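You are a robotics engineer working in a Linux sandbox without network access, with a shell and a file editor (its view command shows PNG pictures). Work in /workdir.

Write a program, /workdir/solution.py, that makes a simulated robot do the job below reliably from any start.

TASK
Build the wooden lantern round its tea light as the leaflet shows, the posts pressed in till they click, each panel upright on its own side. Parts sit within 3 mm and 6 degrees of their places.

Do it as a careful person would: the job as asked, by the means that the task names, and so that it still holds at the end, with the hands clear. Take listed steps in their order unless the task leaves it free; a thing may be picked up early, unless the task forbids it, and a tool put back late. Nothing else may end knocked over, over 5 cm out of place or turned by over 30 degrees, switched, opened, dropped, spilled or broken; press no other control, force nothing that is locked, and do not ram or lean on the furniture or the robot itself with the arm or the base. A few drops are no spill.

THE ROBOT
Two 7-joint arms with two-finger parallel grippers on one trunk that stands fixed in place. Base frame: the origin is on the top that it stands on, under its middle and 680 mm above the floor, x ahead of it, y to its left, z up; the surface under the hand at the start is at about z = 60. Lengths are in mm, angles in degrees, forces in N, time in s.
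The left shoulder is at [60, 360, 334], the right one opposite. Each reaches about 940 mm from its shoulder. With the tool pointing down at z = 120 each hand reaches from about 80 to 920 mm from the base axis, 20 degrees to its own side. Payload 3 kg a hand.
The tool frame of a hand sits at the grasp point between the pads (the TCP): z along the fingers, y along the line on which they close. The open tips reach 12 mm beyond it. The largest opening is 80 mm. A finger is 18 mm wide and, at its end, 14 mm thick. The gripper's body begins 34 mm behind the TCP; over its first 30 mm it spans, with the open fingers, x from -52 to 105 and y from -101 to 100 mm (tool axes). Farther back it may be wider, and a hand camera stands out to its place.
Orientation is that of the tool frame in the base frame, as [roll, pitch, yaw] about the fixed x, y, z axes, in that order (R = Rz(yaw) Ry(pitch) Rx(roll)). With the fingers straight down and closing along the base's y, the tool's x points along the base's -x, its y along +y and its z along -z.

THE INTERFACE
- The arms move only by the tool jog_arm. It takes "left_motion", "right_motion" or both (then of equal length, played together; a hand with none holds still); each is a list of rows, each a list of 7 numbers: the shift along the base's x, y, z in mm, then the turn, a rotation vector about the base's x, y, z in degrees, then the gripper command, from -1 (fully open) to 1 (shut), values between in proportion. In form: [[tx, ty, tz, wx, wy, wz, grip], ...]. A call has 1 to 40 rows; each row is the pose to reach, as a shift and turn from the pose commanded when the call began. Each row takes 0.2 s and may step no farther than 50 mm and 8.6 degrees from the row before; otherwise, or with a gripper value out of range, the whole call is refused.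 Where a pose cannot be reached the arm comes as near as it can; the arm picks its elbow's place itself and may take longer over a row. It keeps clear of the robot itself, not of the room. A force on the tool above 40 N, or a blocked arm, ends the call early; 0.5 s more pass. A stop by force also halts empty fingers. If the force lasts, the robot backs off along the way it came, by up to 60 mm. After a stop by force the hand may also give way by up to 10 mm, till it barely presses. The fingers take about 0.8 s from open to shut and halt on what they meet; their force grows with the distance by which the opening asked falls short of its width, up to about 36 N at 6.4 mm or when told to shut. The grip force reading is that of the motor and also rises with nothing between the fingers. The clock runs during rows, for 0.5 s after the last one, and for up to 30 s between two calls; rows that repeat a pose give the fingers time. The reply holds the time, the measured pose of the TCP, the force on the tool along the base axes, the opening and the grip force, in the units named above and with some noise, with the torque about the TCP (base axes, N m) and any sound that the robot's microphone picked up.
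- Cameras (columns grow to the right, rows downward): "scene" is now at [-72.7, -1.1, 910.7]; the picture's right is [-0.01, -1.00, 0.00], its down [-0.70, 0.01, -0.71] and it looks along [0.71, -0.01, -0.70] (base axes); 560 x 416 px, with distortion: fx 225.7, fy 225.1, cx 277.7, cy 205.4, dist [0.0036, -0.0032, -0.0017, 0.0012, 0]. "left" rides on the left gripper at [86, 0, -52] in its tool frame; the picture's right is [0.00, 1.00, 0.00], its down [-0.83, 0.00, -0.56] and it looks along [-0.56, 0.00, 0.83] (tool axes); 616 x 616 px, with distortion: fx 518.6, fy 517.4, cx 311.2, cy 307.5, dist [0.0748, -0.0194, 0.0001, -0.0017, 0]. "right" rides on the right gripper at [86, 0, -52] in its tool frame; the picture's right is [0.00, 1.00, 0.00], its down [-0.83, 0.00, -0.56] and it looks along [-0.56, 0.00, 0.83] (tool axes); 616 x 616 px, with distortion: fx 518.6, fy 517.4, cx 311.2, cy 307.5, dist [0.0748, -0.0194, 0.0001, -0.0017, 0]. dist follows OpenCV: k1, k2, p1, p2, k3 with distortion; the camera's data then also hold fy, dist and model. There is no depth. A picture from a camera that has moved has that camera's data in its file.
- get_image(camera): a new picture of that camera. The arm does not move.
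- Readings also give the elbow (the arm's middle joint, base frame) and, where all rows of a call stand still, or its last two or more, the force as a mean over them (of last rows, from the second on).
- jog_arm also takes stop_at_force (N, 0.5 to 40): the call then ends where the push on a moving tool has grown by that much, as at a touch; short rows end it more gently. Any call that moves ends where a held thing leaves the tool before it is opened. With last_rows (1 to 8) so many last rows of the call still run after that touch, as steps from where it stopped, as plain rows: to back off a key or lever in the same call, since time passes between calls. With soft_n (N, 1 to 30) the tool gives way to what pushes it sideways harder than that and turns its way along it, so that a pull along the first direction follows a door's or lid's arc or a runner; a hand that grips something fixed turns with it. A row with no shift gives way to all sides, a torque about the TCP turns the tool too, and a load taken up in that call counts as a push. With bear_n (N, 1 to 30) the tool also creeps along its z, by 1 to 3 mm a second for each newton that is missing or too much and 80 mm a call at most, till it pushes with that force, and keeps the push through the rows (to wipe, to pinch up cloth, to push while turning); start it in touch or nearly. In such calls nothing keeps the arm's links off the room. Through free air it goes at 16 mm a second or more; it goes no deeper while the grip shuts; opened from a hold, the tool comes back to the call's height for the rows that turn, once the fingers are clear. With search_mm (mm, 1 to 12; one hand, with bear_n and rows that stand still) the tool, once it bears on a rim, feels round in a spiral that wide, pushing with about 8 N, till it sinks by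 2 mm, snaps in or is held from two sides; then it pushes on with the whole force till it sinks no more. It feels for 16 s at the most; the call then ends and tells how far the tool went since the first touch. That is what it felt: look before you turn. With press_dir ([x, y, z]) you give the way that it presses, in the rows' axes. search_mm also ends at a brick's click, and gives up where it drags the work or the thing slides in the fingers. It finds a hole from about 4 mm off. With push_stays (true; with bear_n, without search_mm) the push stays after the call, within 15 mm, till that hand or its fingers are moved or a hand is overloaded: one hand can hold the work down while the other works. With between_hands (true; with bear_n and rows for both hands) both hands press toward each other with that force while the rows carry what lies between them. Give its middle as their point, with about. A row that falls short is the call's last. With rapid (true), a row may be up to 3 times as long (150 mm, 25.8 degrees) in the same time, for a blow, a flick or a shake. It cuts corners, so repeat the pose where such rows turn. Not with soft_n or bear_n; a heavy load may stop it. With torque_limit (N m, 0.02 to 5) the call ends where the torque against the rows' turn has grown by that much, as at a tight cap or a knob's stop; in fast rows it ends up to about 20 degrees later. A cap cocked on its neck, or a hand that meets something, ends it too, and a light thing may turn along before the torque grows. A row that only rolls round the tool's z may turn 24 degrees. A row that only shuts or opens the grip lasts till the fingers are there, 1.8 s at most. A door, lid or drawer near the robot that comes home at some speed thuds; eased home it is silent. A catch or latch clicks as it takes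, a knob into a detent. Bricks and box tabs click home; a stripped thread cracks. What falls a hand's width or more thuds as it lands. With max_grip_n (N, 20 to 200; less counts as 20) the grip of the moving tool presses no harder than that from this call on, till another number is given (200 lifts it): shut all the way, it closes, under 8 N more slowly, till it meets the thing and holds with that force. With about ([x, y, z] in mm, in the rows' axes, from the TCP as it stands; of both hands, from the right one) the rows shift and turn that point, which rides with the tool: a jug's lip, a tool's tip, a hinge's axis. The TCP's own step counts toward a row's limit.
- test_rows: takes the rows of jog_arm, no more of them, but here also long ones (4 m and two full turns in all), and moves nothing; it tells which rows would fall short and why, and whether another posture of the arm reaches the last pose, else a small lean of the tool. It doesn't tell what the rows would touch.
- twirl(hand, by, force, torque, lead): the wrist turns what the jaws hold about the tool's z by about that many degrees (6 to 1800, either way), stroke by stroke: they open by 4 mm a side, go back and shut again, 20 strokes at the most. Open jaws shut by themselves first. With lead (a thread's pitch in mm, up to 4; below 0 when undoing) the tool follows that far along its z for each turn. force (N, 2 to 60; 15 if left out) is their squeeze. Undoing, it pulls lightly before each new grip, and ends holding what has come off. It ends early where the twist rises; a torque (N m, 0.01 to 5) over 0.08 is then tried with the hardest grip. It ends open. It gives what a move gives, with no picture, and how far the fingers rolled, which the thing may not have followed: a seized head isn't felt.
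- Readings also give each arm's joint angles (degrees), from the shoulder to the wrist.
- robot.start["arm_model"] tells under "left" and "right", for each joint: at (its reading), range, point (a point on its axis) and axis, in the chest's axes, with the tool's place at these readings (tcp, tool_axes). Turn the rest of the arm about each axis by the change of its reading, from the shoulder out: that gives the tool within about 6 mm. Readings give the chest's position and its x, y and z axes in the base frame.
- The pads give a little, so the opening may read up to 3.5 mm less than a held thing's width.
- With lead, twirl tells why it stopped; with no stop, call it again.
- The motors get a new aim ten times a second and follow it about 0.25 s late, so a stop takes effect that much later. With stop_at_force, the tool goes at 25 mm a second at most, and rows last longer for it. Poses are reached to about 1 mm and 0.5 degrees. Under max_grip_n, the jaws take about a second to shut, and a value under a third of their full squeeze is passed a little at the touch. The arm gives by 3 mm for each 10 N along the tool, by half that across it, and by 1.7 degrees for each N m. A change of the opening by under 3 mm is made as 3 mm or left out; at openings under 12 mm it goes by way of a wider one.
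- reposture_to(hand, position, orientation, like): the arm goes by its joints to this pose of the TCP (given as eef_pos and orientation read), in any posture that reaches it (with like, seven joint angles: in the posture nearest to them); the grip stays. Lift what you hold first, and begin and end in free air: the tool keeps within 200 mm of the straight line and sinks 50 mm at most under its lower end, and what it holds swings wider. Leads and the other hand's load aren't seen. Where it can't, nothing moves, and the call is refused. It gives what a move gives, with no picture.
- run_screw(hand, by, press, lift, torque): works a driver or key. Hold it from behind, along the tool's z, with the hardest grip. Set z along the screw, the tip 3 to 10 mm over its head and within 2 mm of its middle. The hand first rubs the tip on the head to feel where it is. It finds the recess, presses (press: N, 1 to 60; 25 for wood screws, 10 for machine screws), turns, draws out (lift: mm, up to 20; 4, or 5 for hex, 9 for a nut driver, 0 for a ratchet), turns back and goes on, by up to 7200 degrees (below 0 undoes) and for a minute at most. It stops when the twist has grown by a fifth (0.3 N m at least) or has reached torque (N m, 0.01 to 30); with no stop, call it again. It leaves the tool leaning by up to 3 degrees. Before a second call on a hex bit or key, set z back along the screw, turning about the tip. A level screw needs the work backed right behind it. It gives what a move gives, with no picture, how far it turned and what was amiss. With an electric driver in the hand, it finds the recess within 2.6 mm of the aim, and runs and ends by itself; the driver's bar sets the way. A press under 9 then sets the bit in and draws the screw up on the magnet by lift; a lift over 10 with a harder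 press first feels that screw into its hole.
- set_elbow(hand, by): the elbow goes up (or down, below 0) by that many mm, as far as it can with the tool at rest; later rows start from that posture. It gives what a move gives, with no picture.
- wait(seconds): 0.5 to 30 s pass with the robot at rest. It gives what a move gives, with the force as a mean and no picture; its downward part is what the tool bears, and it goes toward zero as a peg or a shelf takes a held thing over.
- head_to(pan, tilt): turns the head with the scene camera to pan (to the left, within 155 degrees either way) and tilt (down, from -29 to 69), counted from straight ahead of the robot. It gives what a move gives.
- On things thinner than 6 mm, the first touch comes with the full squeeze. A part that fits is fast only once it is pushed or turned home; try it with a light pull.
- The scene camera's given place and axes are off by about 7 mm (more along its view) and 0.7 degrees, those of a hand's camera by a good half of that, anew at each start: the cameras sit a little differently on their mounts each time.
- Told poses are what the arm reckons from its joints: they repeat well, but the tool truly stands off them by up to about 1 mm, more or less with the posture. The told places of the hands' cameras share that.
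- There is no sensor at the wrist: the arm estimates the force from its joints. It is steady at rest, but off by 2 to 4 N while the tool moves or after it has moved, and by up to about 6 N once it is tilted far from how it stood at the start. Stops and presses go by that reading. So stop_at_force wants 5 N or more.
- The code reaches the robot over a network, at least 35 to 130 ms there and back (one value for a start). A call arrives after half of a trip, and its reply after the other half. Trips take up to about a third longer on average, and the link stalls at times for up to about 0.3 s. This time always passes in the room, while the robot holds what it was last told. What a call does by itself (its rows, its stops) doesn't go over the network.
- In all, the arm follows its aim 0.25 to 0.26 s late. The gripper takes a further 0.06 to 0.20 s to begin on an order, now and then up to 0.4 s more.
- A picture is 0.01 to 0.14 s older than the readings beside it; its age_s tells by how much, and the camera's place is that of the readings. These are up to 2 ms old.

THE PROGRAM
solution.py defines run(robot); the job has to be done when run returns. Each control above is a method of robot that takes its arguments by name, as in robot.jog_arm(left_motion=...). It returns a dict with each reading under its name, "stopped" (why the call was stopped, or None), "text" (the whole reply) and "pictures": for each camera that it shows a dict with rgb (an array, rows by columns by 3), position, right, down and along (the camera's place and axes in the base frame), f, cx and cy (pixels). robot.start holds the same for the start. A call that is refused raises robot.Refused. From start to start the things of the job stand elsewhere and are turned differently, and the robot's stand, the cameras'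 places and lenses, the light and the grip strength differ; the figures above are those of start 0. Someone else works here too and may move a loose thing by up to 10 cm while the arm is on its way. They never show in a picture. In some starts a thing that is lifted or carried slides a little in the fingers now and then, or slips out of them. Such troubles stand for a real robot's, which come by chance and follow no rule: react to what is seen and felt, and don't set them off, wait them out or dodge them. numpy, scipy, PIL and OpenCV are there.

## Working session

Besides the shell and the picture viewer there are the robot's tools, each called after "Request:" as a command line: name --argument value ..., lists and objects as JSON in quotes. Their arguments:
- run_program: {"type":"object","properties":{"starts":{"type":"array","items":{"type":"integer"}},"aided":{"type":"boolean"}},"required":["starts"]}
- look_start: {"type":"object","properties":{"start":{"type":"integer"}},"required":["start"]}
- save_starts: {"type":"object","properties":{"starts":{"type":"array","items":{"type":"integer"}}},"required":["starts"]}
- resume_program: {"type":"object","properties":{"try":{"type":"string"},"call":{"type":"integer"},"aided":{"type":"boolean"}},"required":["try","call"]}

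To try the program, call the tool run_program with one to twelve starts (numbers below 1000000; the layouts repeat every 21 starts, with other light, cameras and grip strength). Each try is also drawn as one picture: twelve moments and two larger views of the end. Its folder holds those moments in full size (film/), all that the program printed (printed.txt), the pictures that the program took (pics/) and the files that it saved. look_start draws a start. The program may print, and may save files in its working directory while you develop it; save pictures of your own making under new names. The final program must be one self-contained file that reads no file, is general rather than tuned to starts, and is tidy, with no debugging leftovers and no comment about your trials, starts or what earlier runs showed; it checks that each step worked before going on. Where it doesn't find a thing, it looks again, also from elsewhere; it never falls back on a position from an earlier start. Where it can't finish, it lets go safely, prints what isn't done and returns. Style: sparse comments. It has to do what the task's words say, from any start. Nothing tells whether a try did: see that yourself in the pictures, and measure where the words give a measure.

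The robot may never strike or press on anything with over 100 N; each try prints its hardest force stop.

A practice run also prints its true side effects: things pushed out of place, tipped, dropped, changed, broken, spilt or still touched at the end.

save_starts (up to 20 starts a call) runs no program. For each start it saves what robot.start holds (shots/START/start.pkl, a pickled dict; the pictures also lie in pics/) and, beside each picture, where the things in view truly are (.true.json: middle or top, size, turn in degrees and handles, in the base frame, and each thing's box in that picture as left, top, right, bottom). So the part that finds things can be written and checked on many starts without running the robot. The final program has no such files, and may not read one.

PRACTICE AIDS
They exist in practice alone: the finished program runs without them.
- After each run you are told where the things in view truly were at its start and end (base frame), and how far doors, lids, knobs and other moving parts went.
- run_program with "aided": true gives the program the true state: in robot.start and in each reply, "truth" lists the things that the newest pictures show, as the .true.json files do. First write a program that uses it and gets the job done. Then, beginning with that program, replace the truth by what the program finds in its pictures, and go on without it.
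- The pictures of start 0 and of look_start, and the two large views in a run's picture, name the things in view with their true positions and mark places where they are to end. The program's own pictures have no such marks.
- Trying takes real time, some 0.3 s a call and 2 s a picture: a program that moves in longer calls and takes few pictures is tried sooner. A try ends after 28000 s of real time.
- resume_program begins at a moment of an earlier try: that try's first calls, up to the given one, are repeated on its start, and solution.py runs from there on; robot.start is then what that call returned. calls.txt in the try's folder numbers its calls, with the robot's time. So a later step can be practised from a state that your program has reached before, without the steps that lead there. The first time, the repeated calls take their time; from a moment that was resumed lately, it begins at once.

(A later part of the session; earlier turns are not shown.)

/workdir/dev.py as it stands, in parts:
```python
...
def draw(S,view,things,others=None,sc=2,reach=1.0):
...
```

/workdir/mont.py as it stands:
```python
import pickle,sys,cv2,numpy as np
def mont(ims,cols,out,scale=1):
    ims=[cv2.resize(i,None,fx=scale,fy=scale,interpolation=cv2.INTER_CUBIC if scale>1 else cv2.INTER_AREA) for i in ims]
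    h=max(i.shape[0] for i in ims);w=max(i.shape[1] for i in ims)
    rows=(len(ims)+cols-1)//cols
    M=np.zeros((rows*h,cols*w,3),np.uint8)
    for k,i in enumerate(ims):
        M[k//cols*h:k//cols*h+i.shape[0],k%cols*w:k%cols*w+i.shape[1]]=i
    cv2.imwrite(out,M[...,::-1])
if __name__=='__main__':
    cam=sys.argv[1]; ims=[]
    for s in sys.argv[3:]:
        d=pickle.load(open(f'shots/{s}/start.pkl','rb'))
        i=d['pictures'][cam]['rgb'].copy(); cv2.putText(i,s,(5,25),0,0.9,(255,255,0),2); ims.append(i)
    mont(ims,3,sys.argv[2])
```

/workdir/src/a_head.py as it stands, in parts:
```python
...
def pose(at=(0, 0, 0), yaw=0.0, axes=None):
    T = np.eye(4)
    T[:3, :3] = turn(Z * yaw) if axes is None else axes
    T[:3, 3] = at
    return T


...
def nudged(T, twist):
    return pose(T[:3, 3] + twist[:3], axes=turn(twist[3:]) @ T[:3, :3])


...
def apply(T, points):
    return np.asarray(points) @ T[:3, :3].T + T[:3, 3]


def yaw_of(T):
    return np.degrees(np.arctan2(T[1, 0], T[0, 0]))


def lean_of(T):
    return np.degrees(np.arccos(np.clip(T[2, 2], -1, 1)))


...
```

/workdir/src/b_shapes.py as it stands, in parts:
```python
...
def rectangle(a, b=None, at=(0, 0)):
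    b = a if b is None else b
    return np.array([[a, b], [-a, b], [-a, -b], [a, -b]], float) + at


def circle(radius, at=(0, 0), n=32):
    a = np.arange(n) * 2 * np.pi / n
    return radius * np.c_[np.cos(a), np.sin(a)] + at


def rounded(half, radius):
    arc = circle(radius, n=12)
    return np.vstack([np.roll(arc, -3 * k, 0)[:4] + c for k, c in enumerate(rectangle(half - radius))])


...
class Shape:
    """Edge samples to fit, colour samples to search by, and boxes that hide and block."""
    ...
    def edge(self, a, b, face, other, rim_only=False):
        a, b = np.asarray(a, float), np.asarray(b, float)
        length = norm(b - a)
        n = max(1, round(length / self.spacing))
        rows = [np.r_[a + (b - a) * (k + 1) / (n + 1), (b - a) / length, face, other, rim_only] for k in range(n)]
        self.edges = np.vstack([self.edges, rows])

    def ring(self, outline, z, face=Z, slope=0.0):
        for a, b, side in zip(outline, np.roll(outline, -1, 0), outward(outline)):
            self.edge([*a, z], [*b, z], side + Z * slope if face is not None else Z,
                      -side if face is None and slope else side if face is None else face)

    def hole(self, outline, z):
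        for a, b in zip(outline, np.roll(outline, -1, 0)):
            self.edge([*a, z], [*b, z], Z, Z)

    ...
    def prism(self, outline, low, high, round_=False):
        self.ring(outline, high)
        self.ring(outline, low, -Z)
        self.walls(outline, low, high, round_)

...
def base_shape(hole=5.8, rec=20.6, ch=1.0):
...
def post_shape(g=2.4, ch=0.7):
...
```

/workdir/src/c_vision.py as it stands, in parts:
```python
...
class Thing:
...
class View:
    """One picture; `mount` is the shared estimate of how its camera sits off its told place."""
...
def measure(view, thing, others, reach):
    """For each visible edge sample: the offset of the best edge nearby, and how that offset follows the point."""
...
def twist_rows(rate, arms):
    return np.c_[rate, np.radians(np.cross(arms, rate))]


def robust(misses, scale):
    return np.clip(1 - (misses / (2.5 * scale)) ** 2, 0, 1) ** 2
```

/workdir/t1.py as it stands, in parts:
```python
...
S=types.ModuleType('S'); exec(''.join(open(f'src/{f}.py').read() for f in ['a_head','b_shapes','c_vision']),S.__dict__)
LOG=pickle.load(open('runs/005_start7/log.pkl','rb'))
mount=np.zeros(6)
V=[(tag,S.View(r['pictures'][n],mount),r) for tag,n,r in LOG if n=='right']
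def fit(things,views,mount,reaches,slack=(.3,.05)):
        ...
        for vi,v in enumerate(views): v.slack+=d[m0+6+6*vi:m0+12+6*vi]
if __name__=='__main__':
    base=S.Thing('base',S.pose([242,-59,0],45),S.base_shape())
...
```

View /workdir/v/a.png

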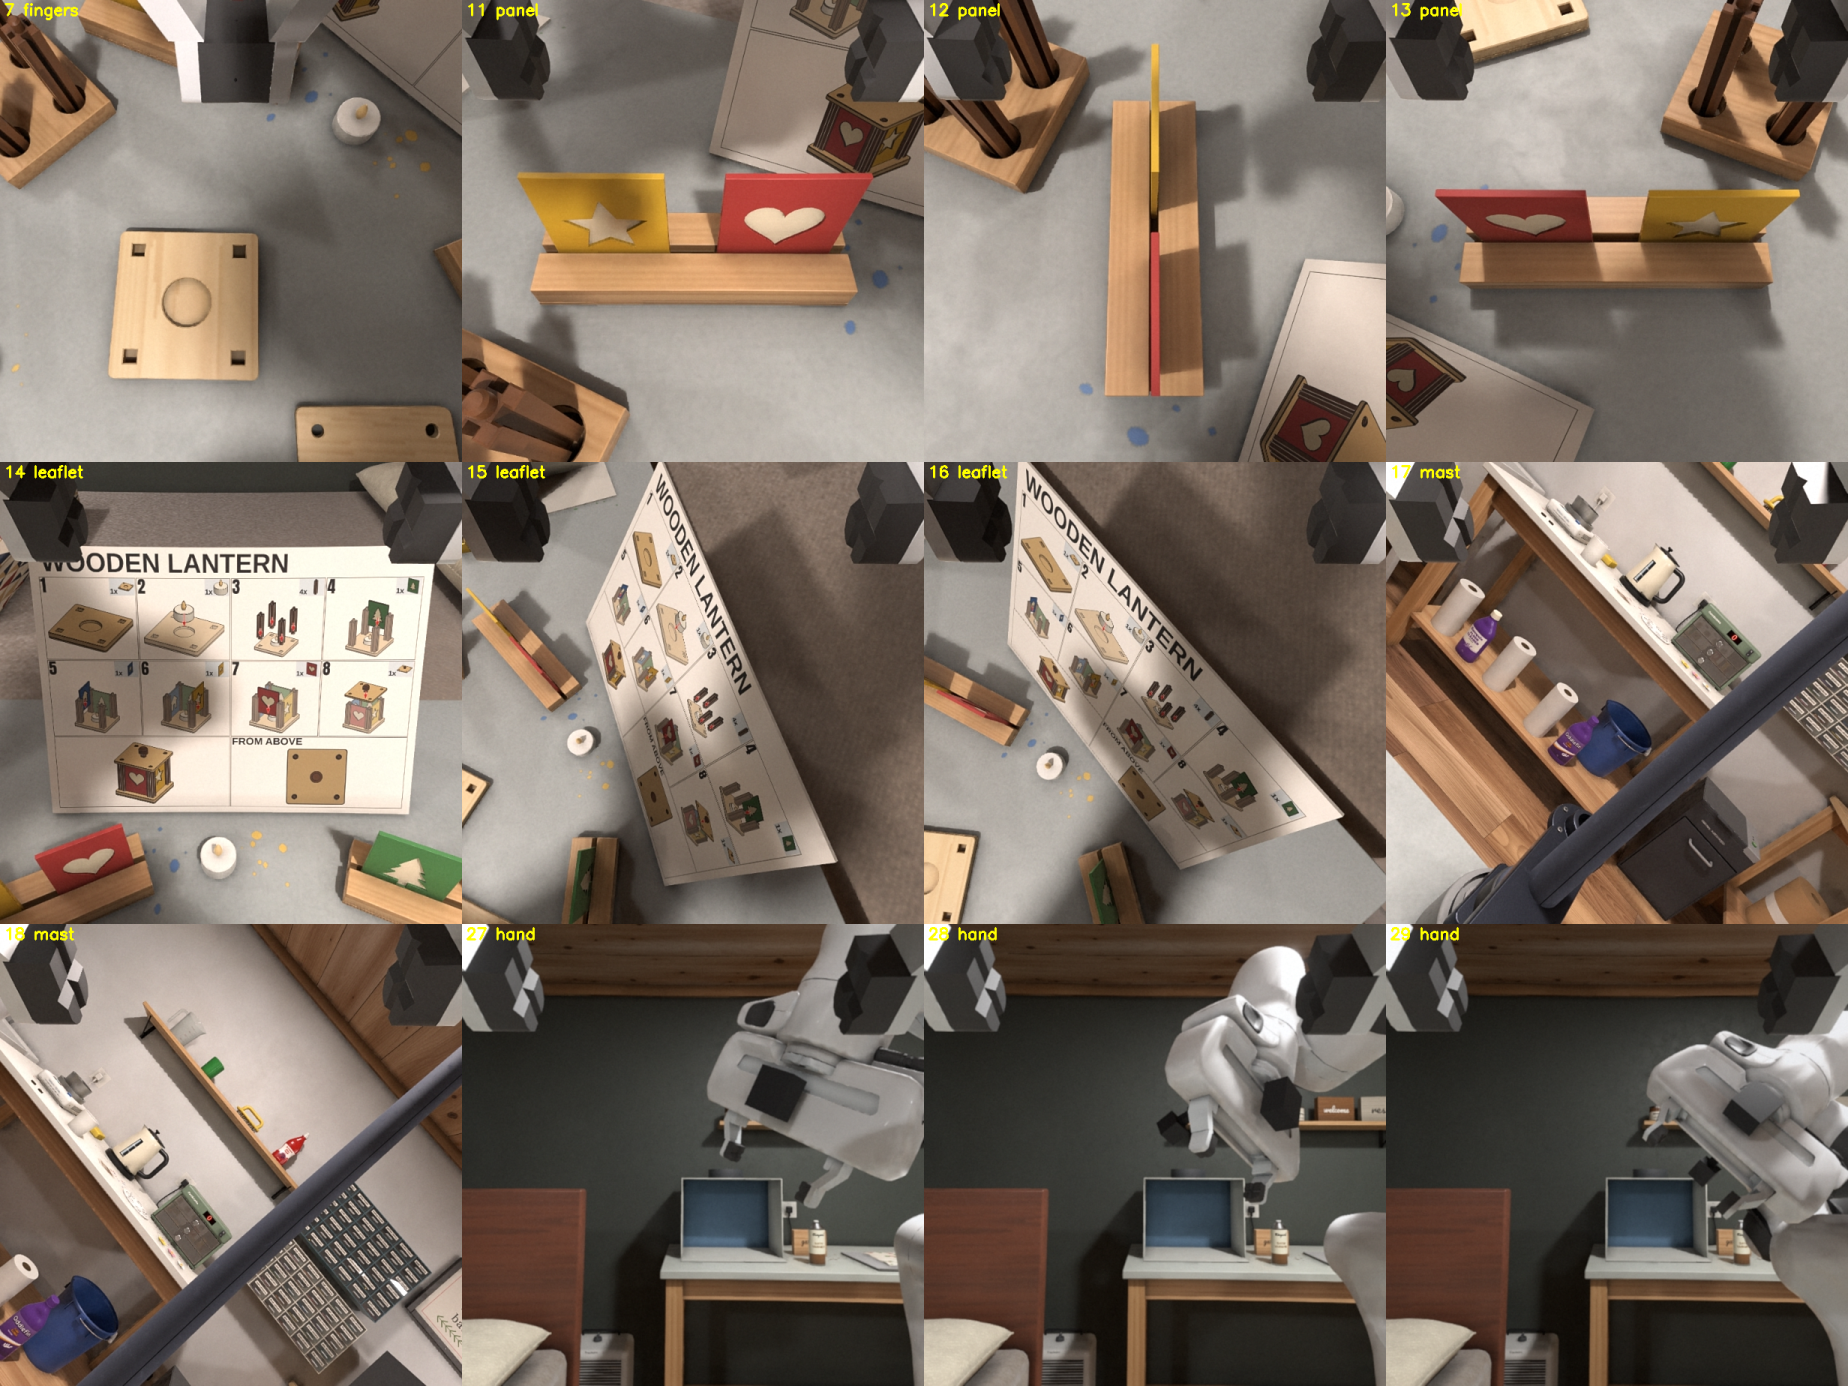

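```bash
cd /workdir; cat > t2.py <<'E'
from t1 import *
LOG=pickle.load(open('runs/006_start7/log.pkl','rb'))
M={'left':np.zeros(6),'right':np.zeros(6)}
V=[(tag,S.View(r['pictures'][n],M[n]),r,n) for tag,n,r in LOG]
def vs(tag,n): return [v for t,v,r,h in V if t==tag and h==n]
B={}
for n in M:
    B[n]=base=S.Thing('base',S.pose([242,-59,0],45),S.base_shape(5.8,20.5,.8))
    fit([base],vs('base',n),M[n],[12,12,10,8,8,6,6,4,4,3,3,2,2,1.5,1,1,1])
    print(n,base.at,S.yaw_of(base.T),S.lean_of(base.T),M[n])
def gfit(T,build,par,views,reaches,free=(0,1,5),others=()):
    par=dict(par); keys=list(par)
    for reach in reaches:
        sh=build(**par); sh.edges=np.c_[sh.edges,np.arange(len(sh.edges))]; t=S.Thing('x',T,sh)
        D=[]
        for k in keys:
            e2=build(**{**par,k:par[k]+1e-3}).edges; D.append((e2[:,:3]-sh.edges[:,:3])*1e3 if len(e2)==len(sh.edges) else 0*sh.edges[:,:3])
        n=len(free)+len(keys); H=np.eye(n)*.05; b=np.zeros(n); ee=[]
        for v in views:
            m=S.measure(v,t,others,reach)
            if m is None: continue
            P,e,g,w,E=m; w=w*S.robust(e,reach*.6); i=E[:,13].astype(int); ee.append(e)
            J=np.c_[S.twist_rows(g,P-t.at)[:,list(free)],np.array([((d[i]@T[:3,:3].T)*g).sum(1) for d in D]).T.reshape(len(P),-1)]
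            H+=J.T@(J*w[:,None]); b+=J.T@(w*e)
        d=np.linalg.solve(H,b); tw=np.zeros(6); tw[list(free)]=d[:len(free)]; T=S.nudged(T,tw)
        for k,x in zip(keys,d[len(free):]): par[k]+=x
    sd=np.sqrt(np.diag(np.linalg.inv(H)))[len(free):]
    print(T[:3,3],round(S.yaw_of(T),2),{k:(round(float(par[k]),2),round(float(s),2)) for k,s in zip(keys,sd)},'inl',(np.abs(np.concatenate(ee))<.8).mean().round(2))
    return S.Thing('x',T,build(**par))
R=[8,8,6,6,4,4,3,3,2,2,1.5,1.5,1,1,1]
def roof(top=6,ch=.8,hole=5,kr=11,klo=16,khi=30.5,ktop=7.5,cr=5):
    s=S.Shape(90); s.ring(S.rounded(58,cr),top-ch)
    for c in S.CORNERS: s.hole(S.circle(hole,c,12),top)
    s.prism(S.circle(kr,n=24),klo,khi,True); s.hole(S.circle(ktop,n=16),34); s.box(58,58,0,6); return s
def light(r=19,top=17,rt=18.2):
    s=S.Shape(360); s.prism(S.circle(r,n=32),0,top,True); s.box(1,1,0,1); return s
def holder(a=100,b=30,top=22,slot=2.6):
    s=S.Shape(180,8)
    for sg in(1,-1): s.prism(S.rectangle(a,(b-slot)/2,(0,sg*(b+slot)/2)),0,top); s.box(a,(b-slot)/2,0,top,(0,sg*(b+slot)/2))
    s.hides_itself=True; return s
def panel(a=36.5,b=2,h=89):
    s=S.Shape(180); s.prism(S.rectangle(a,b),0,h); s.box(a,b,0,h); return s
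def leaf(h=265,y0=-96,y1=60,w=210):
    s=S.Shape(360,10); c=np.array([[-w,y0,0],[w,y0,0],[w,y1,h],[-w,y1,h]]); n=np.array([0,-h,y1-y0])
    for a,b in zip(c,np.roll(c,-1,0)): s.edge(a,b,n,n)
    s.box(1,1,0,1); return s
if __name__=='__main__':
    zl=B['left'].at[2]; zr=B['right'].at[2]
    ro=gfit(S.pose([250,-256,zl],-43),roof,dict(top=6,hole=5,kr=11,klo=16,khi=30.5,ktop=7.5),vs('roof','left'),R)
    li=gfit(S.pose([461,-48,zr]),light,dict(r=19,top=17),[V[i][1] for i in(9,10,7,14,15)],R,(0,1))
    ho=gfit(S.pose([416,120,zr],-67),holder,dict(a=100,b=30,top=22,slot=2.6),vs('panel','right'),R)
    pa=gfit(S.pose([436,72,zr+4],-67),panel,dict(a=36.5,b=2,h=89),vs('panel','right'),R,others=[ho])
    le=gfit(S.pose([614,-60,zr],-90),leaf,dict(h=265,y0=-96,y1=75,w=210),vs('leaflet','right'),[25,20,15,12,10]+R,(1,5))
    mont([dev.draw(S,V[25][1],[ro]),dev.draw(S,V[10][1],[li]),dev.draw(S,V[11][1],[ho,pa]),dev.draw(S,V[14][1],[le]),dev.draw(S,V[15][1],[le])],3,'v/a.png',.5)
    mont([V[i][1].image[::-1,::-1][:170].clip(0,170).astype(np.uint8)*3//2 if 0 else (255*(V[i][1].image[::-1,::-1][:170]/255)**.6).astype(np.uint8) for i in(8,5,7)],1,'v/b.png',2.5)
E
time python3 t2.py
```

```text
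left [242.65 -58.53  -0.3 ] 44.597776332876165 0.6084800139520806 [ 1.4   3.33 -2.9   0.86 -0.61 -0.61]
right [241.36 -60.28   0.48] 44.27341604029105 0.11704126747616762 [ 1.76 -2.94 -2.45  0.14 -0.05 -0.14]
[ 251.45 -257.05   -0.3 ] -43.33 {'top': (6.97, 0.07), 'hole': (4.13, 0.05), 'kr': (11.83, 0.05), 'klo': (19.32, 0.18), 'khi': (31.5, 0.11), 'ktop': (8.72, 0.11)} inl 0.4
[460.35 -48.41   0.48] 0.0 {'r': (19.14, 0.04), 'top': (15.5, 0.16)} inl 0.53
[414.87 119.33   0.48] -67.01 {'a': (99.56, 0.09), 'b': (29.7, 0.04), 'top': (21.33, 0.1), 'slot': (3.36, 0.04)} inl 0.81
[435.28  71.4    4.48] -67.11 {'a': (36.31, 0.06), 'b': (1.96, 0.04), 'h': (87.97, 0.08)} inl 0.85
[614.   -58.98   0.48] -90.34 {'h': (264.98, 0.16), 'y0': (-96.57, 0.11), 'y1': (55.9, 0.1), 'w': (212.18, 0.15)} inl 0.77
real	0m4.214s
user	0m3.851s
sys	0m0.538s
```

View /workdir/v/a.png

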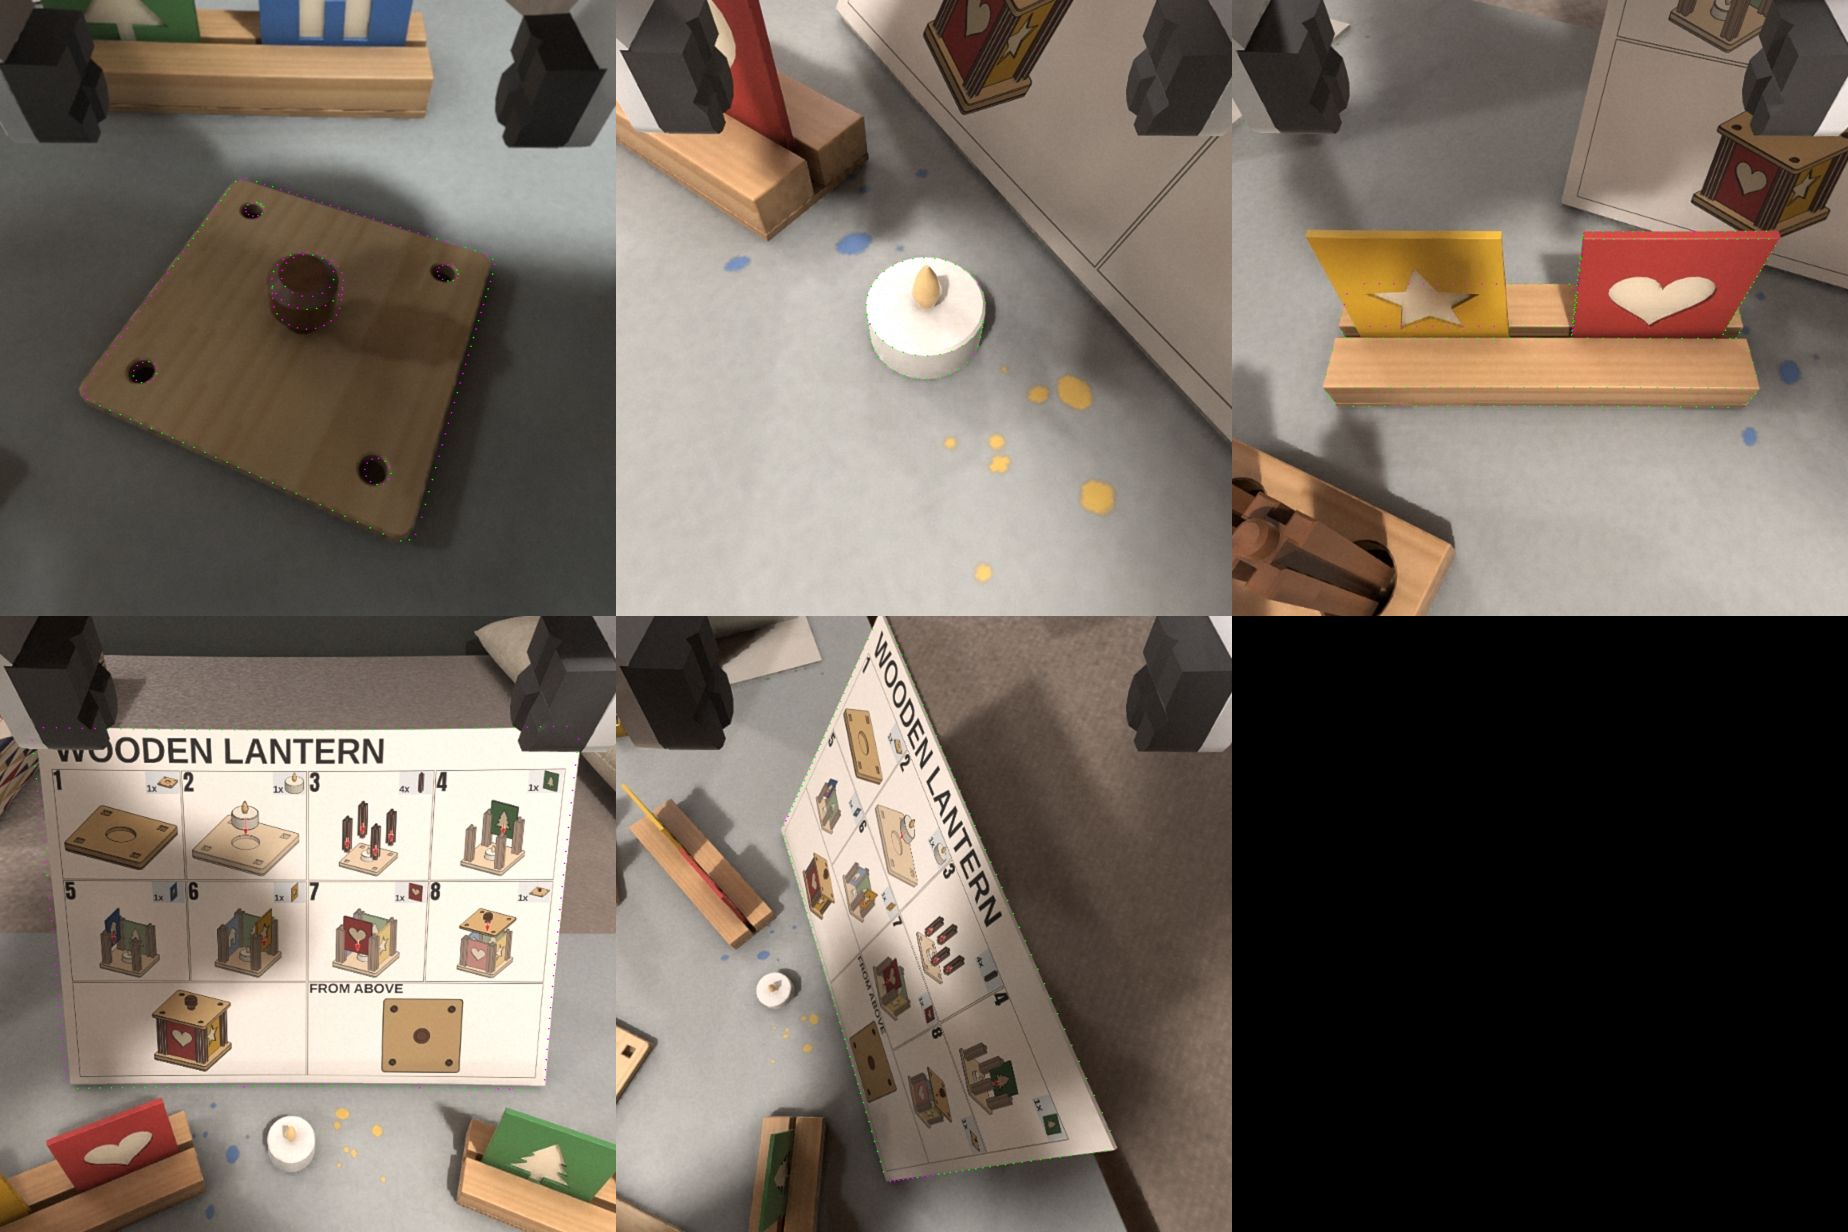

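View /workdir/v/b.png

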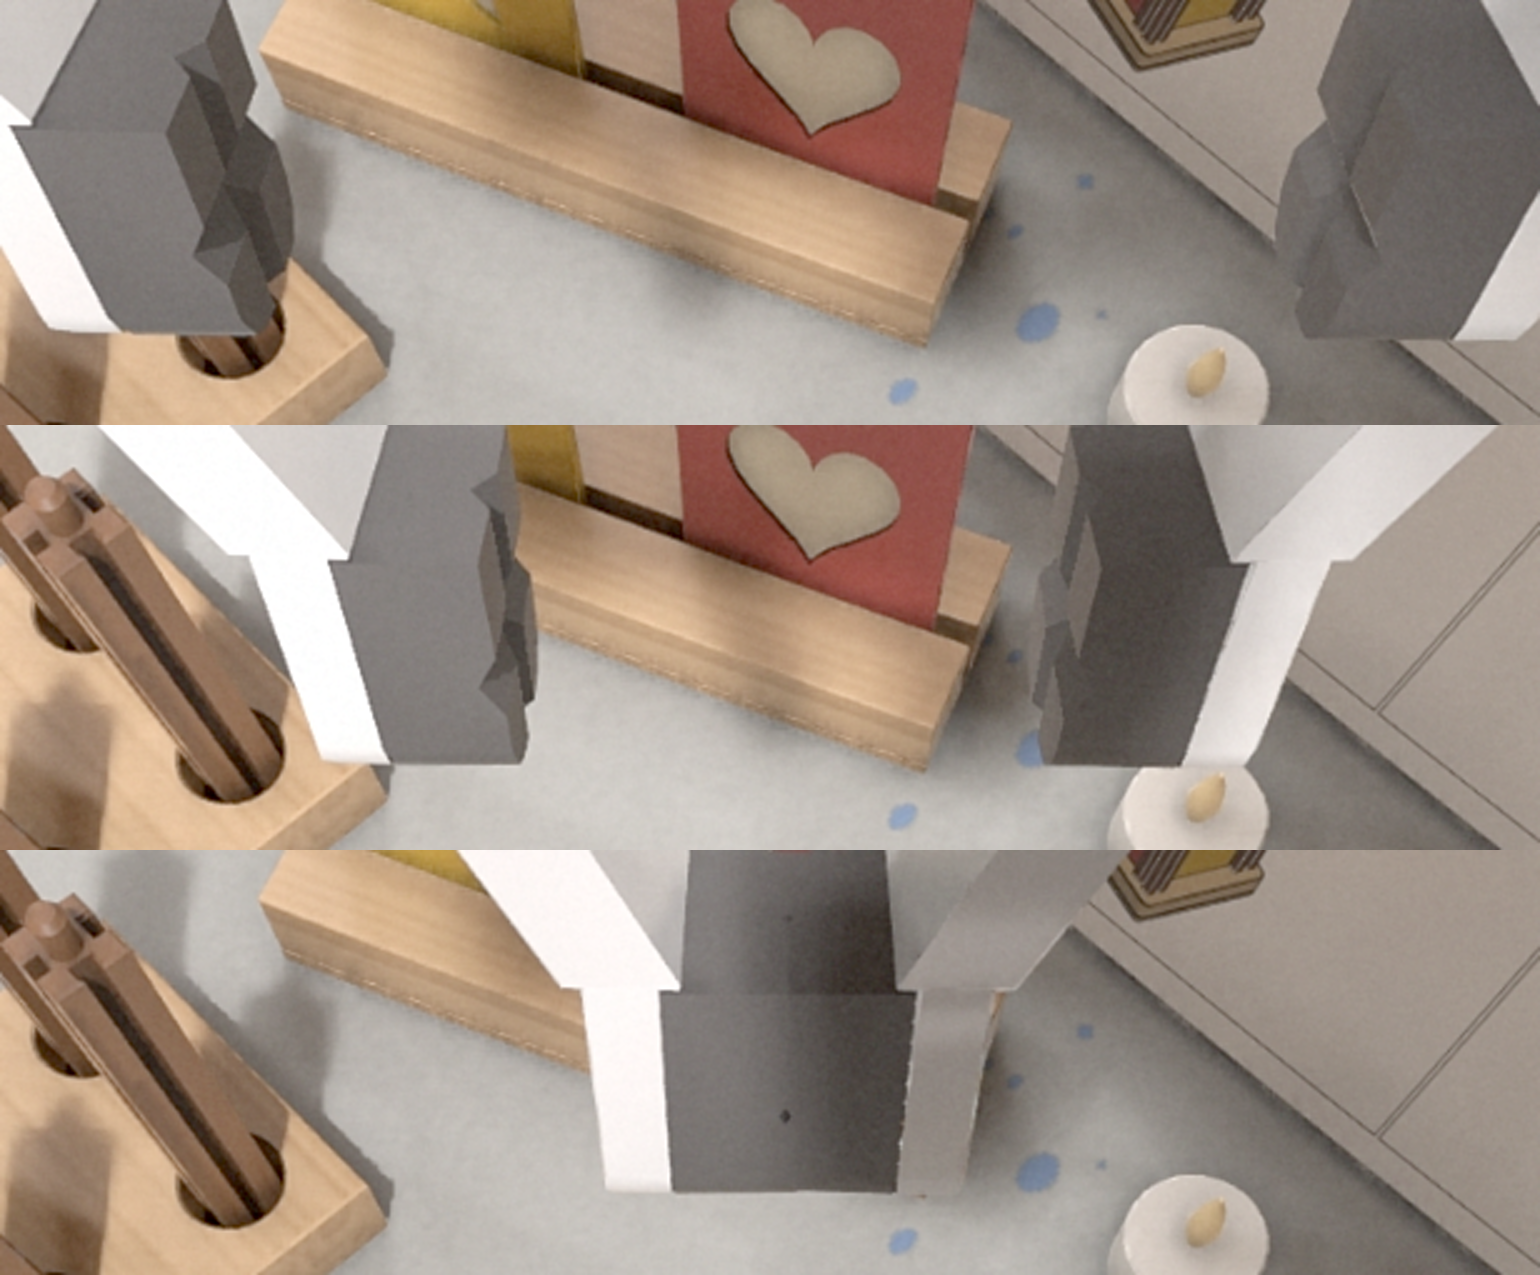

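```bash
cd /workdir; cat > t3.py <<'E'
from t1 import *
from scipy.spatial.transform import Rotation as Rot
def rel(r,n):
    T=S.pose(r[n+'_eef_pos'],axes=Rot.from_euler('xyz',r[n+'_orientation'],degrees=True).as_matrix())
    v=S.View(r['pictures'][n],np.zeros(6)); C=S.inv(T)@v.told
    return np.r_[C[:3,3],C[:3,2]*100,C[0,0]*100]
for s in range(0,6):
    d=pickle.load(open(f'shots/{s}/start.pkl','rb')); print(s,rel(d,'left'),rel(d,'right'))
for tag,n,r in pickle.load(open('runs/006_start7/log.pkl','rb'))[:30:2]: print(tag,n,rel(r,n),r['pictures'][n]['age_s'],r[n+'_joint angles'])
E
python3 t3.py
```

```text
0 [ 86.1    0.   -51.8  -56.28   0.01  82.66   0.04] [ 87.7   -0.15 -52.9  -56.27  -0.    82.66   0.04]
1 [ 86.89   0.1  -51.75 -56.34  -0.17  82.62  -0.17] [ 85.4   -0.15 -52.5  -56.28  -0.05  82.66  -0.08]
2 [ 85.9    0.29 -51.9  -56.17   0.11  82.73  -0.08] [ 87.    -0.9  -52.4  -56.11   0.12  82.78  -0.08]
3 [ 86.79   0.2  -52.05 -56.27   0.04  82.67  -0.04] [ 84.5    0.16 -52.3  -56.29   0.08  82.66   0.08]
4 [ 86.6   -0.5  -52.2  -56.17   0.11  82.74   0.07] [ 87.6    1.2  -52.3  -56.22   0.01  82.7    0.02]
5 [ 86.5   -0.41 -51.9  -56.2   -0.02  82.71   0.04] [ 86.7    1.25 -52.5  -56.22   0.02  82.7    0.01]Traceback (most recent call last):
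  File "/workdir/t3.py", line 9, in <module>
    for tag,n,r in pickle.load(open('runs/006_start7/log.pkl','rb'))[:30:2]: print(tag,n,rel(r,n),r['pictures'][n]['age_s'],r[n+'_joint angles'])
                                                                                         ~~~^^^^^
  File "/workdir/t3.py", line 4, in rel
    T=S.pose(r[n+'_eef_pos'],axes=Rot.from_euler('xyz',r[n+'_orientation'],degrees=True).as_matrix())
             ~^^^^^^^^^^^^^^
KeyError: 'right_eef_pos'
```

```bash
cd /workdir; cat > t3.py <<'E'
from t1 import *
import re
from scipy.spatial.transform import Rotation as Rot
L=pickle.load(open('runs/006_start7/log.pkl','rb'))
print({k:v for k,v in L[0][2].items() if k not in('pictures','truth')})
mv=[]
for l in open('runs/006_start7/printed.txt'):
    m=re.match(r'mv (\w+) ([\d.]+) \[.*?\] (\[.*?\]) (\[.*?\]) (\[.*?\])',l)
    if m: mv.append((m[1],eval(m[3]),eval(m[4]),eval(m[5])))
for tag,n,r in L[:30]:
    v=S.View(r['pictures'][n],np.zeros(6)); g=S.apply(v.told,[[0,0,0]])[0]
    best=min((m for m in mv if m[0]==n),key=lambda m:np.linalg.norm(np.array(m[1])+Rot.from_euler('xyz',m[2],degrees=True).apply([86,0,-52])-g))
    T=S.pose(best[1],axes=Rot.from_euler('xyz',best[2],degrees=True).as_matrix()); C=S.inv(T)@v.told
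    print(tag,n,np.r_[C[:3,3],C[:3,2]*100,C[0,0]*100],T[:3,:3]@(C[:3,3]-[86,0,-52]),best[1])
E
python3 t3.py
```

```text
{'stopped': None, 'text': 'taken', 'taken': ''}
base right [ 87.65  -0.4  -51.58 -56.2    0.07  82.71   0.06] [-0.85 -1.41  0.57] [271.3, -30.1, 120.3]
base right [ 87.56  -0.98 -52.44 -56.24   0.07  82.68   0.09] [-0.41 -1.79  0.45] [222.8, -77.9, 125.7]
base right [ 85.76  -1.47 -52.78 -56.12  -0.04  82.76   0.03] [-0.78 -1.31  0.72] [237.7, -54.0, 127.7]
base right [ 86.95   1.04 -52.26 -56.31   0.05  82.64  -0.08] [-0.11 -1.37  0.42] [246.2, -63.2, 128.0]
fingers right [ 87.71  -0.84 -52.23 -56.15   0.01  82.75   0.06] [-0.48 -1.67  0.8 ] [300.0, -49.4, 250.0]
fingers right [ 87.67  -0.84 -52.13 -56.16   0.02  82.75   0.06] [-0.48 -1.67  0.7 ] [300.0, -49.4, 250.0]
fingers right [ 87.67  -0.84 -52.13 -56.16   0.02  82.75   0.06] [-0.48 -1.67  0.7 ] [300.0, -49.4, 250.0]
fingers right [ 87.67  -0.84 -52.13 -56.16   0.02  82.75   0.06] [-0.48 -1.67  0.7 ] [300.0, -49.4, 250.0]
fingers right [ 87.64  -0.84 -52.04 -56.17   0.03  82.74   0.06] [-0.48 -1.67  0.6 ] [300.0, -49.4, 250.0]
light right [ 87.12  -1.   -52.2  -56.25   0.04  82.68   0.11] [-1.07 -0.99  0.39] [471.0, -47.5, 99.6]
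light right [ 88.    -0.33 -52.39 -56.28   0.08  82.66   0.01] [-0.7 -1.9  0.4] [458.8, -50.2, 100.2]
panel right [ 87.45  -1.16 -52.7  -56.15   0.17  82.75   0.11] [-0.88 -1.64  0.7 ] [375.6, 104.1, 187.8]
panel right [ 87.41   1.08 -52.03 -56.26  -0.01  82.67  -0.07] [-0.49 -1.63  0.51] [413.2, 126.3, 194.3]
panel right [ 85.77   1.17 -52.72 -56.2   -0.11  82.72  -0.01] [ 0.08 -1.24  0.64] [421.8, 123.1, 193.9]
leaflet right [ 86.62  -1.23 -52.27 -56.23   0.08  82.69   0.08] [-0.67 -1.23  0.09] [360.6, -60.1, 393.1]
leaflet right [ 87.83   0.13 -52.04 -56.16   0.05  82.73  -0.02] [-0.72 -1.6   0.51] [599.6, -143.3, 510.1]
leaflet right [ 88.43  -0.15 -52.52 -56.29  -0.01  82.65   0.  ] [-1.13 -1.73  1.37] [628.4, -120.2, 493.5]
mast right [ 85.12   0.24 -52.24 -56.32   0.07  82.64   0.07] [-0.36 -0.81  0.32] [149.4, -91.8, 345.0]
mast right [ 85.02   0.65 -52.47 -56.27  -0.13  82.66  -0.06] [-0.07 -1.25  0.19] [203.4, -99.3, 411.7]
base left [ 86.36   0.53 -51.86 -56.25  -0.02  82.67  -0.01] [0.11 0.65 0.07] [262.6, -79.6, 183.5]
base left [ 86.37   0.53 -52.3  -56.1   -0.07  82.79  -0.01] [0.11 0.63 0.3 ] [211.2, -28.3, 150.0]
base left [ 86.96  -0.2  -52.02 -56.34   0.02  82.61   0.15] [0.52 0.81 0.19] [255.6, -45.6, 155.9]
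base left [ 85.72   0.23 -52.34 -56.15   0.08  82.75  -0.01] [0.24 0.33 0.29] [224.5, -65.4, 155.0]
roof left [ 86.49   0.62 -51.84 -56.24  -0.07  82.68  -0.04] [ 0.28  0.75 -0.08] [250.5, -257.7, 112.5]
roof left [ 86.62   0.5  -52.05 -56.21  -0.02  82.7    0.  ] [0.6  0.53 0.05] [253.0, -240.5, 111.8]
roof left [ 86.13   0.68 -52.15 -56.14  -0.01  82.75   0.08] [0.11 0.68 0.15] [235.9, -250.9, 112.3]
roof left [ 86.48   0.61 -52.33 -56.15   0.05  82.75   0.14] [0.38 0.74 0.15] [234.1, -211.0, 100.6]
hand left [ 86.58   0.13 -52.55 -56.21   0.19  82.7    0.13] [ 0.13  0.77 -0.22] [399.9, 60.9, 476.2]
hand left [ 86.73   0.03 -52.81 -56.17   0.28  82.73   0.19] [ 0.03  1.07 -0.22] [399.9, 60.9, 476.2]
hand left [ 86.78   0.03 -52.9  -56.18   0.33  82.72   0.21] [ 0.03  1.17 -0.22] [399.9, 60.9, 476.2]
```

```bash
cd /workdir; cat > t4.py <<'E'
from t2 import *
import re,t1
from scipy.spatial.transform import Rotation as Rot
CAM=S.pose([86,0,-52],axes=np.c_[[0,1,0],[-.8266,0,-.5628],[-.5628,0,.8266]])
def load(run,M,usetool=True):
    L=pickle.load(open(f'runs/{run}/log.pkl','rb')); mv=[]; out=[]
    for l in open(f'runs/{run}/printed.txt'):
        m=re.match(r'mv (\w+) ([\d.]+) \[.*?\] (\[.*?\]) (\[.*?\]) (\[.*?\]).* w ([\d.]+)',l)
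        if m: mv.append((m[1],eval(m[3]),eval(m[4]),eval(m[5]),float(m[6])))
    for tag,n,r in L:
        v=S.View(r['pictures'][n],M[n]); g=v.told[:3,3]
        best=min((m for m in mv if m[0]==n),key=lambda m:np.linalg.norm(np.array(m[1])+Rot.from_euler('xyz',m[2],degrees=True).apply([86,0,-52])-g))
        v.tool=S.pose(best[1],axes=Rot.from_euler('xyz',best[2],degrees=True).as_matrix())
        if usetool: v.told=v.tool@CAM
        out.append((tag,v,n))
    return out
def fshape(sg,zt=9,z0=-9,yp=9,yo=13.5,x=9):
    s=S.Shape(360,2.5)
    s.edge([x,sg*2,zt],[x,sg*8,zt],S.X,S.X); s.edge([x,sg*yp,z0+1],[x,sg*yp,zt-1],S.X,S.X); s.edge([x,sg*yo,z0+1],[x,sg*yo,zt-1],S.X,S.X)
    s.edge([x,sg*3,z0],[x,sg*8,z0],S.X,S.X); s.box(0,0,0,0); return s
for usetool in (False,True):
    M={'left':np.zeros(6),'right':np.zeros(6)}
    A=load('005_start7',M,usetool)[:13]; Bv=load('006_start7',M,usetool)
    base=S.Thing('base',S.pose([242,-59,0],45),S.base_shape(5.8,20.5,.8))
    posts=[S.Thing('post',S.pose([x,y,5],-91),S.post_shape()) for x,y in [(230,202),(290,201),(229,142),(289,141)]]
    bv=[v for t,v,n in A+Bv if t=='base' and n=='right']
    fit([base],bv,M['right'],[12,12,10,8,8,6,6,4,4,3,3,2,2,1.5,1,1,1])
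    allv=bv+[v for t,v,n in A+Bv[:17] if t in('post','fingers','panel','leaflet')]
    ho=S.Thing('x',S.pose([416,121,0],-67),holder(slot=3.3))
    fit([base,ho]+posts,allv,M['right'],[4,4,3,3,2,2,1.5,1,1,1,1,1])
    print('usetool',usetool,base.at,S.yaw_of(base.T),S.lean_of(base.T),M['right'],ho.at,[p.at for p in posts],np.std([v.slack for v in allv],0))
for i,w in zip((4,5,6,7,8),(60,40,20,0,80)):
    v=Bv[i][1]; v.slack[:]=0; s=''
    for sg in(1,-1):
        def build(**k): return fshape(sg,**k)
        import io,contextlib
        gfit(v.tool@S.pose([0,sg*w/2,0]),build,dict(zt=9.,z0=-9.,yp=9.,yo=13.5),[v],[8,8,6,4,3,2,2,1.5],())
V=Bv
zr=base.at[2]
li=gfit(S.pose([461,-47,zr]),light,dict(r=19,top=17),[V[i][1] for i in(9,10,7,14,15)],R,(0,1))
pa=gfit(S.pose([436,73,zr+4],-67),panel,dict(a=36.5,b=2,h=89),[V[i][1] for i in(11,12,13)],R,others=[ho])
le=gfit(S.pose([614,-60,zr],-90),lambda **k:leaf(w=210,**k),dict(h=265,y0=-96,y1=57),[V[i][1] for i in(14,15,16)],R,(0,1,5))
bv=[v for t,v,n in Bv if t=='base' and n=='left']
base.T=S.pose(base.at,S.yaw_of(base.T))
M['left'][:]=[1,3,-2.5,.3,0,-.3]
fit([base],bv,M['left'],[12,12,10,8,8,6,6,4,4,3,3,2,2,1.5,1,1,1]); print(base.at,S.lean_of(base.T),M['left'],[v.slack for v in bv])
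ro=S.Thing('x',S.pose([250,-256,0],-43),roof()); rv=[v for t,v,n in Bv if t=='roof']
fit([base,ro],bv+rv,M['left'],[12,12,10,8,8,6,6,4,4,3,3,2,2,1.5,1,1,1]); print(base.at,S.lean_of(base.T),M['left'],ro.at)
ro=gfit(S.pose([*ro.at[:2],base.at[2]],S.yaw_of(ro.T)),roof,dict(top=6,hole=4.5,kr=11,klo=18,khi=30.5,ktop=7.5),rv,R[4:])
mont([dev.draw(S,v,[ro]) for v in rv[:3]]+[dev.draw(S,v,[base]) for v in bv[:3]],3,'v/a.png',.5)
E
time python3 t4.py
```

```text
left [242.65 -58.53  -0.3 ] 44.597776332876165 0.6084800139520806 [ 1.4   3.33 -2.9   0.86 -0.61 -0.61]
right [241.36 -60.28   0.48] 44.27341604029105 0.11704126747616762 [ 1.76 -2.94 -2.45  0.14 -0.05 -0.14]
usetool False [241.31 -60.41   0.14] 44.53989083913885 0.14063518287887306 [ 1.39 -1.79 -2.61  0.47  0.03 -0.39] [415.26 119.34  -0.59] [array([229.29, 200.18,   5.06]), array([289.32, 199.52,   5.01]), array([228.54, 140.16,   4.97]), array([288.63, 139.4 ,   4.99])] [0.09 0.1  0.17 0.01 0.02 0.02]
usetool True [241.82 -59.12  -0.21] 44.52232973749721 0.12305033423941988 [ 1.34 -2.03 -2.94  0.52  0.04 -0.4 ] [415.82 120.52  -0.95] [array([229.87, 201.43,   4.65]), array([289.91, 200.71,   4.62]), array([229.1 , 141.41,   4.59]), array([289.2 , 140.61,   4.61])] [0.12 0.11 0.18 0.01 0.02 0.02]
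[278.71 -28.26 250.  ] -134.8 {'zt': (9.81, 0.16), 'z0': (-10.0, 0.15), 'yp': (9.3, 0.07), 'yo': (14.12, 0.08)} inl 0.83
[321.29 -70.54 250.  ] -134.8 {'zt': (9.77, 0.16), 'z0': (-9.89, 0.15), 'yp': (9.28, 0.07), 'yo': (14.2, 0.08)} inl 0.83
[285.81 -35.31 250.  ] -134.8 {'zt': (9.82, 0.16), 'z0': (-8.13, 0.16), 'yp': (9.32, 0.07), 'yo': (14.13, 0.07)} inl 0.94
[314.19 -63.49 250.  ] -134.8 {'zt': (9.73, 0.16), 'z0': (-8.17, 0.15), 'yp': (9.34, 0.07), 'yo': (14.28, 0.07)} inl 0.94
[292.9  -42.35 250.  ] -134.8 {'zt': (9.82, 0.16), 'z0': (-10.25, 0.22), 'yp': (9.34, 0.07), 'yo': (14.18, 0.07)} inl 0.83
[307.1  -56.45 250.  ] -134.8 {'zt': (9.7, 0.16), 'z0': (-9.77, 0.16), 'yp': (9.35, 0.07), 'yo': (14.36, 0.08)} inl 0.83
[300.  -49.4 250. ] -134.8 {'zt': (9.81, 0.16), 'z0': (-8.06, 0.29), 'yp': (8.27, 0.07), 'yo': (13.13, 0.07)} inl 0.94
[300.  -49.4 250. ] -134.8 {'zt': (9.69, 0.16), 'z0': (-8.25, 0.16), 'yp': (8.32, 0.07), 'yo': (13.35, 0.08)} inl 0.94
[271.62 -21.21 250.  ] -134.8 {'zt': (9.88, 0.16), 'z0': (-8.1, 0.28), 'yp': (9.03, 0.08), 'yo': (13.75, 0.2)} inl 0.91
[328.38 -77.59 250.  ] -134.8 {'zt': (9.76, 0.15), 'z0': (-8.99, 4.47), 'yp': (8.98, 0.1), 'yo': (13.5, 4.47)} inl 1.0
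[460.78 -47.57  -0.21] 0.0 {'r': (18.95, 0.04), 'top': (16.82, 0.15)} inl 0.89
[436.35  72.62   3.79] -66.77 {'a': (36.4, 0.06), 'b': (1.95, 0.04), 'h': (88.65, 0.08)} inl 0.86
[612.79 -60.37  -0.21] -89.99 {'h': (268.22, 0.25), 'y0': (-96.43, 2.58), 'y1': (56.22, 2.58)} inl 0.77
[242.6  -58.93   0.07] 0.5295859458332708 [ 1.21  3.03 -3.62  0.82 -0.55 -0.62] [array([ 0.13,  0.09, -0.18, -0.02,  0.01,  0.  ]), array([-0.03, -0.12,  0.08,  0.  , -0.  , -0.03]), array([-0.06, -0.01,  0.21,  0.03,  0.  , -0.02]), array([-0.03,  0.05, -0.14, -0.01, -0.02,  0.05])]
[242.46 -59.34   1.63] 0.3078937460388419 [ 0.13 -0.4  -5.54  0.05 -0.33 -0.34] [ 250.41 -255.59    2.3 ]
[ 250.3  -255.72    1.63] -43.45 {'top': (6.6, 0.04), 'hole': (4.65, 0.04), 'kr': (11.9, 0.04), 'klo': (17.63, 0.17), 'khi': (29.73, 0.1), 'ktop': (8.0, 0.06)} inl 0.72
real	0m17.959s
user	0m31.027s
sys	0m0.913s
```

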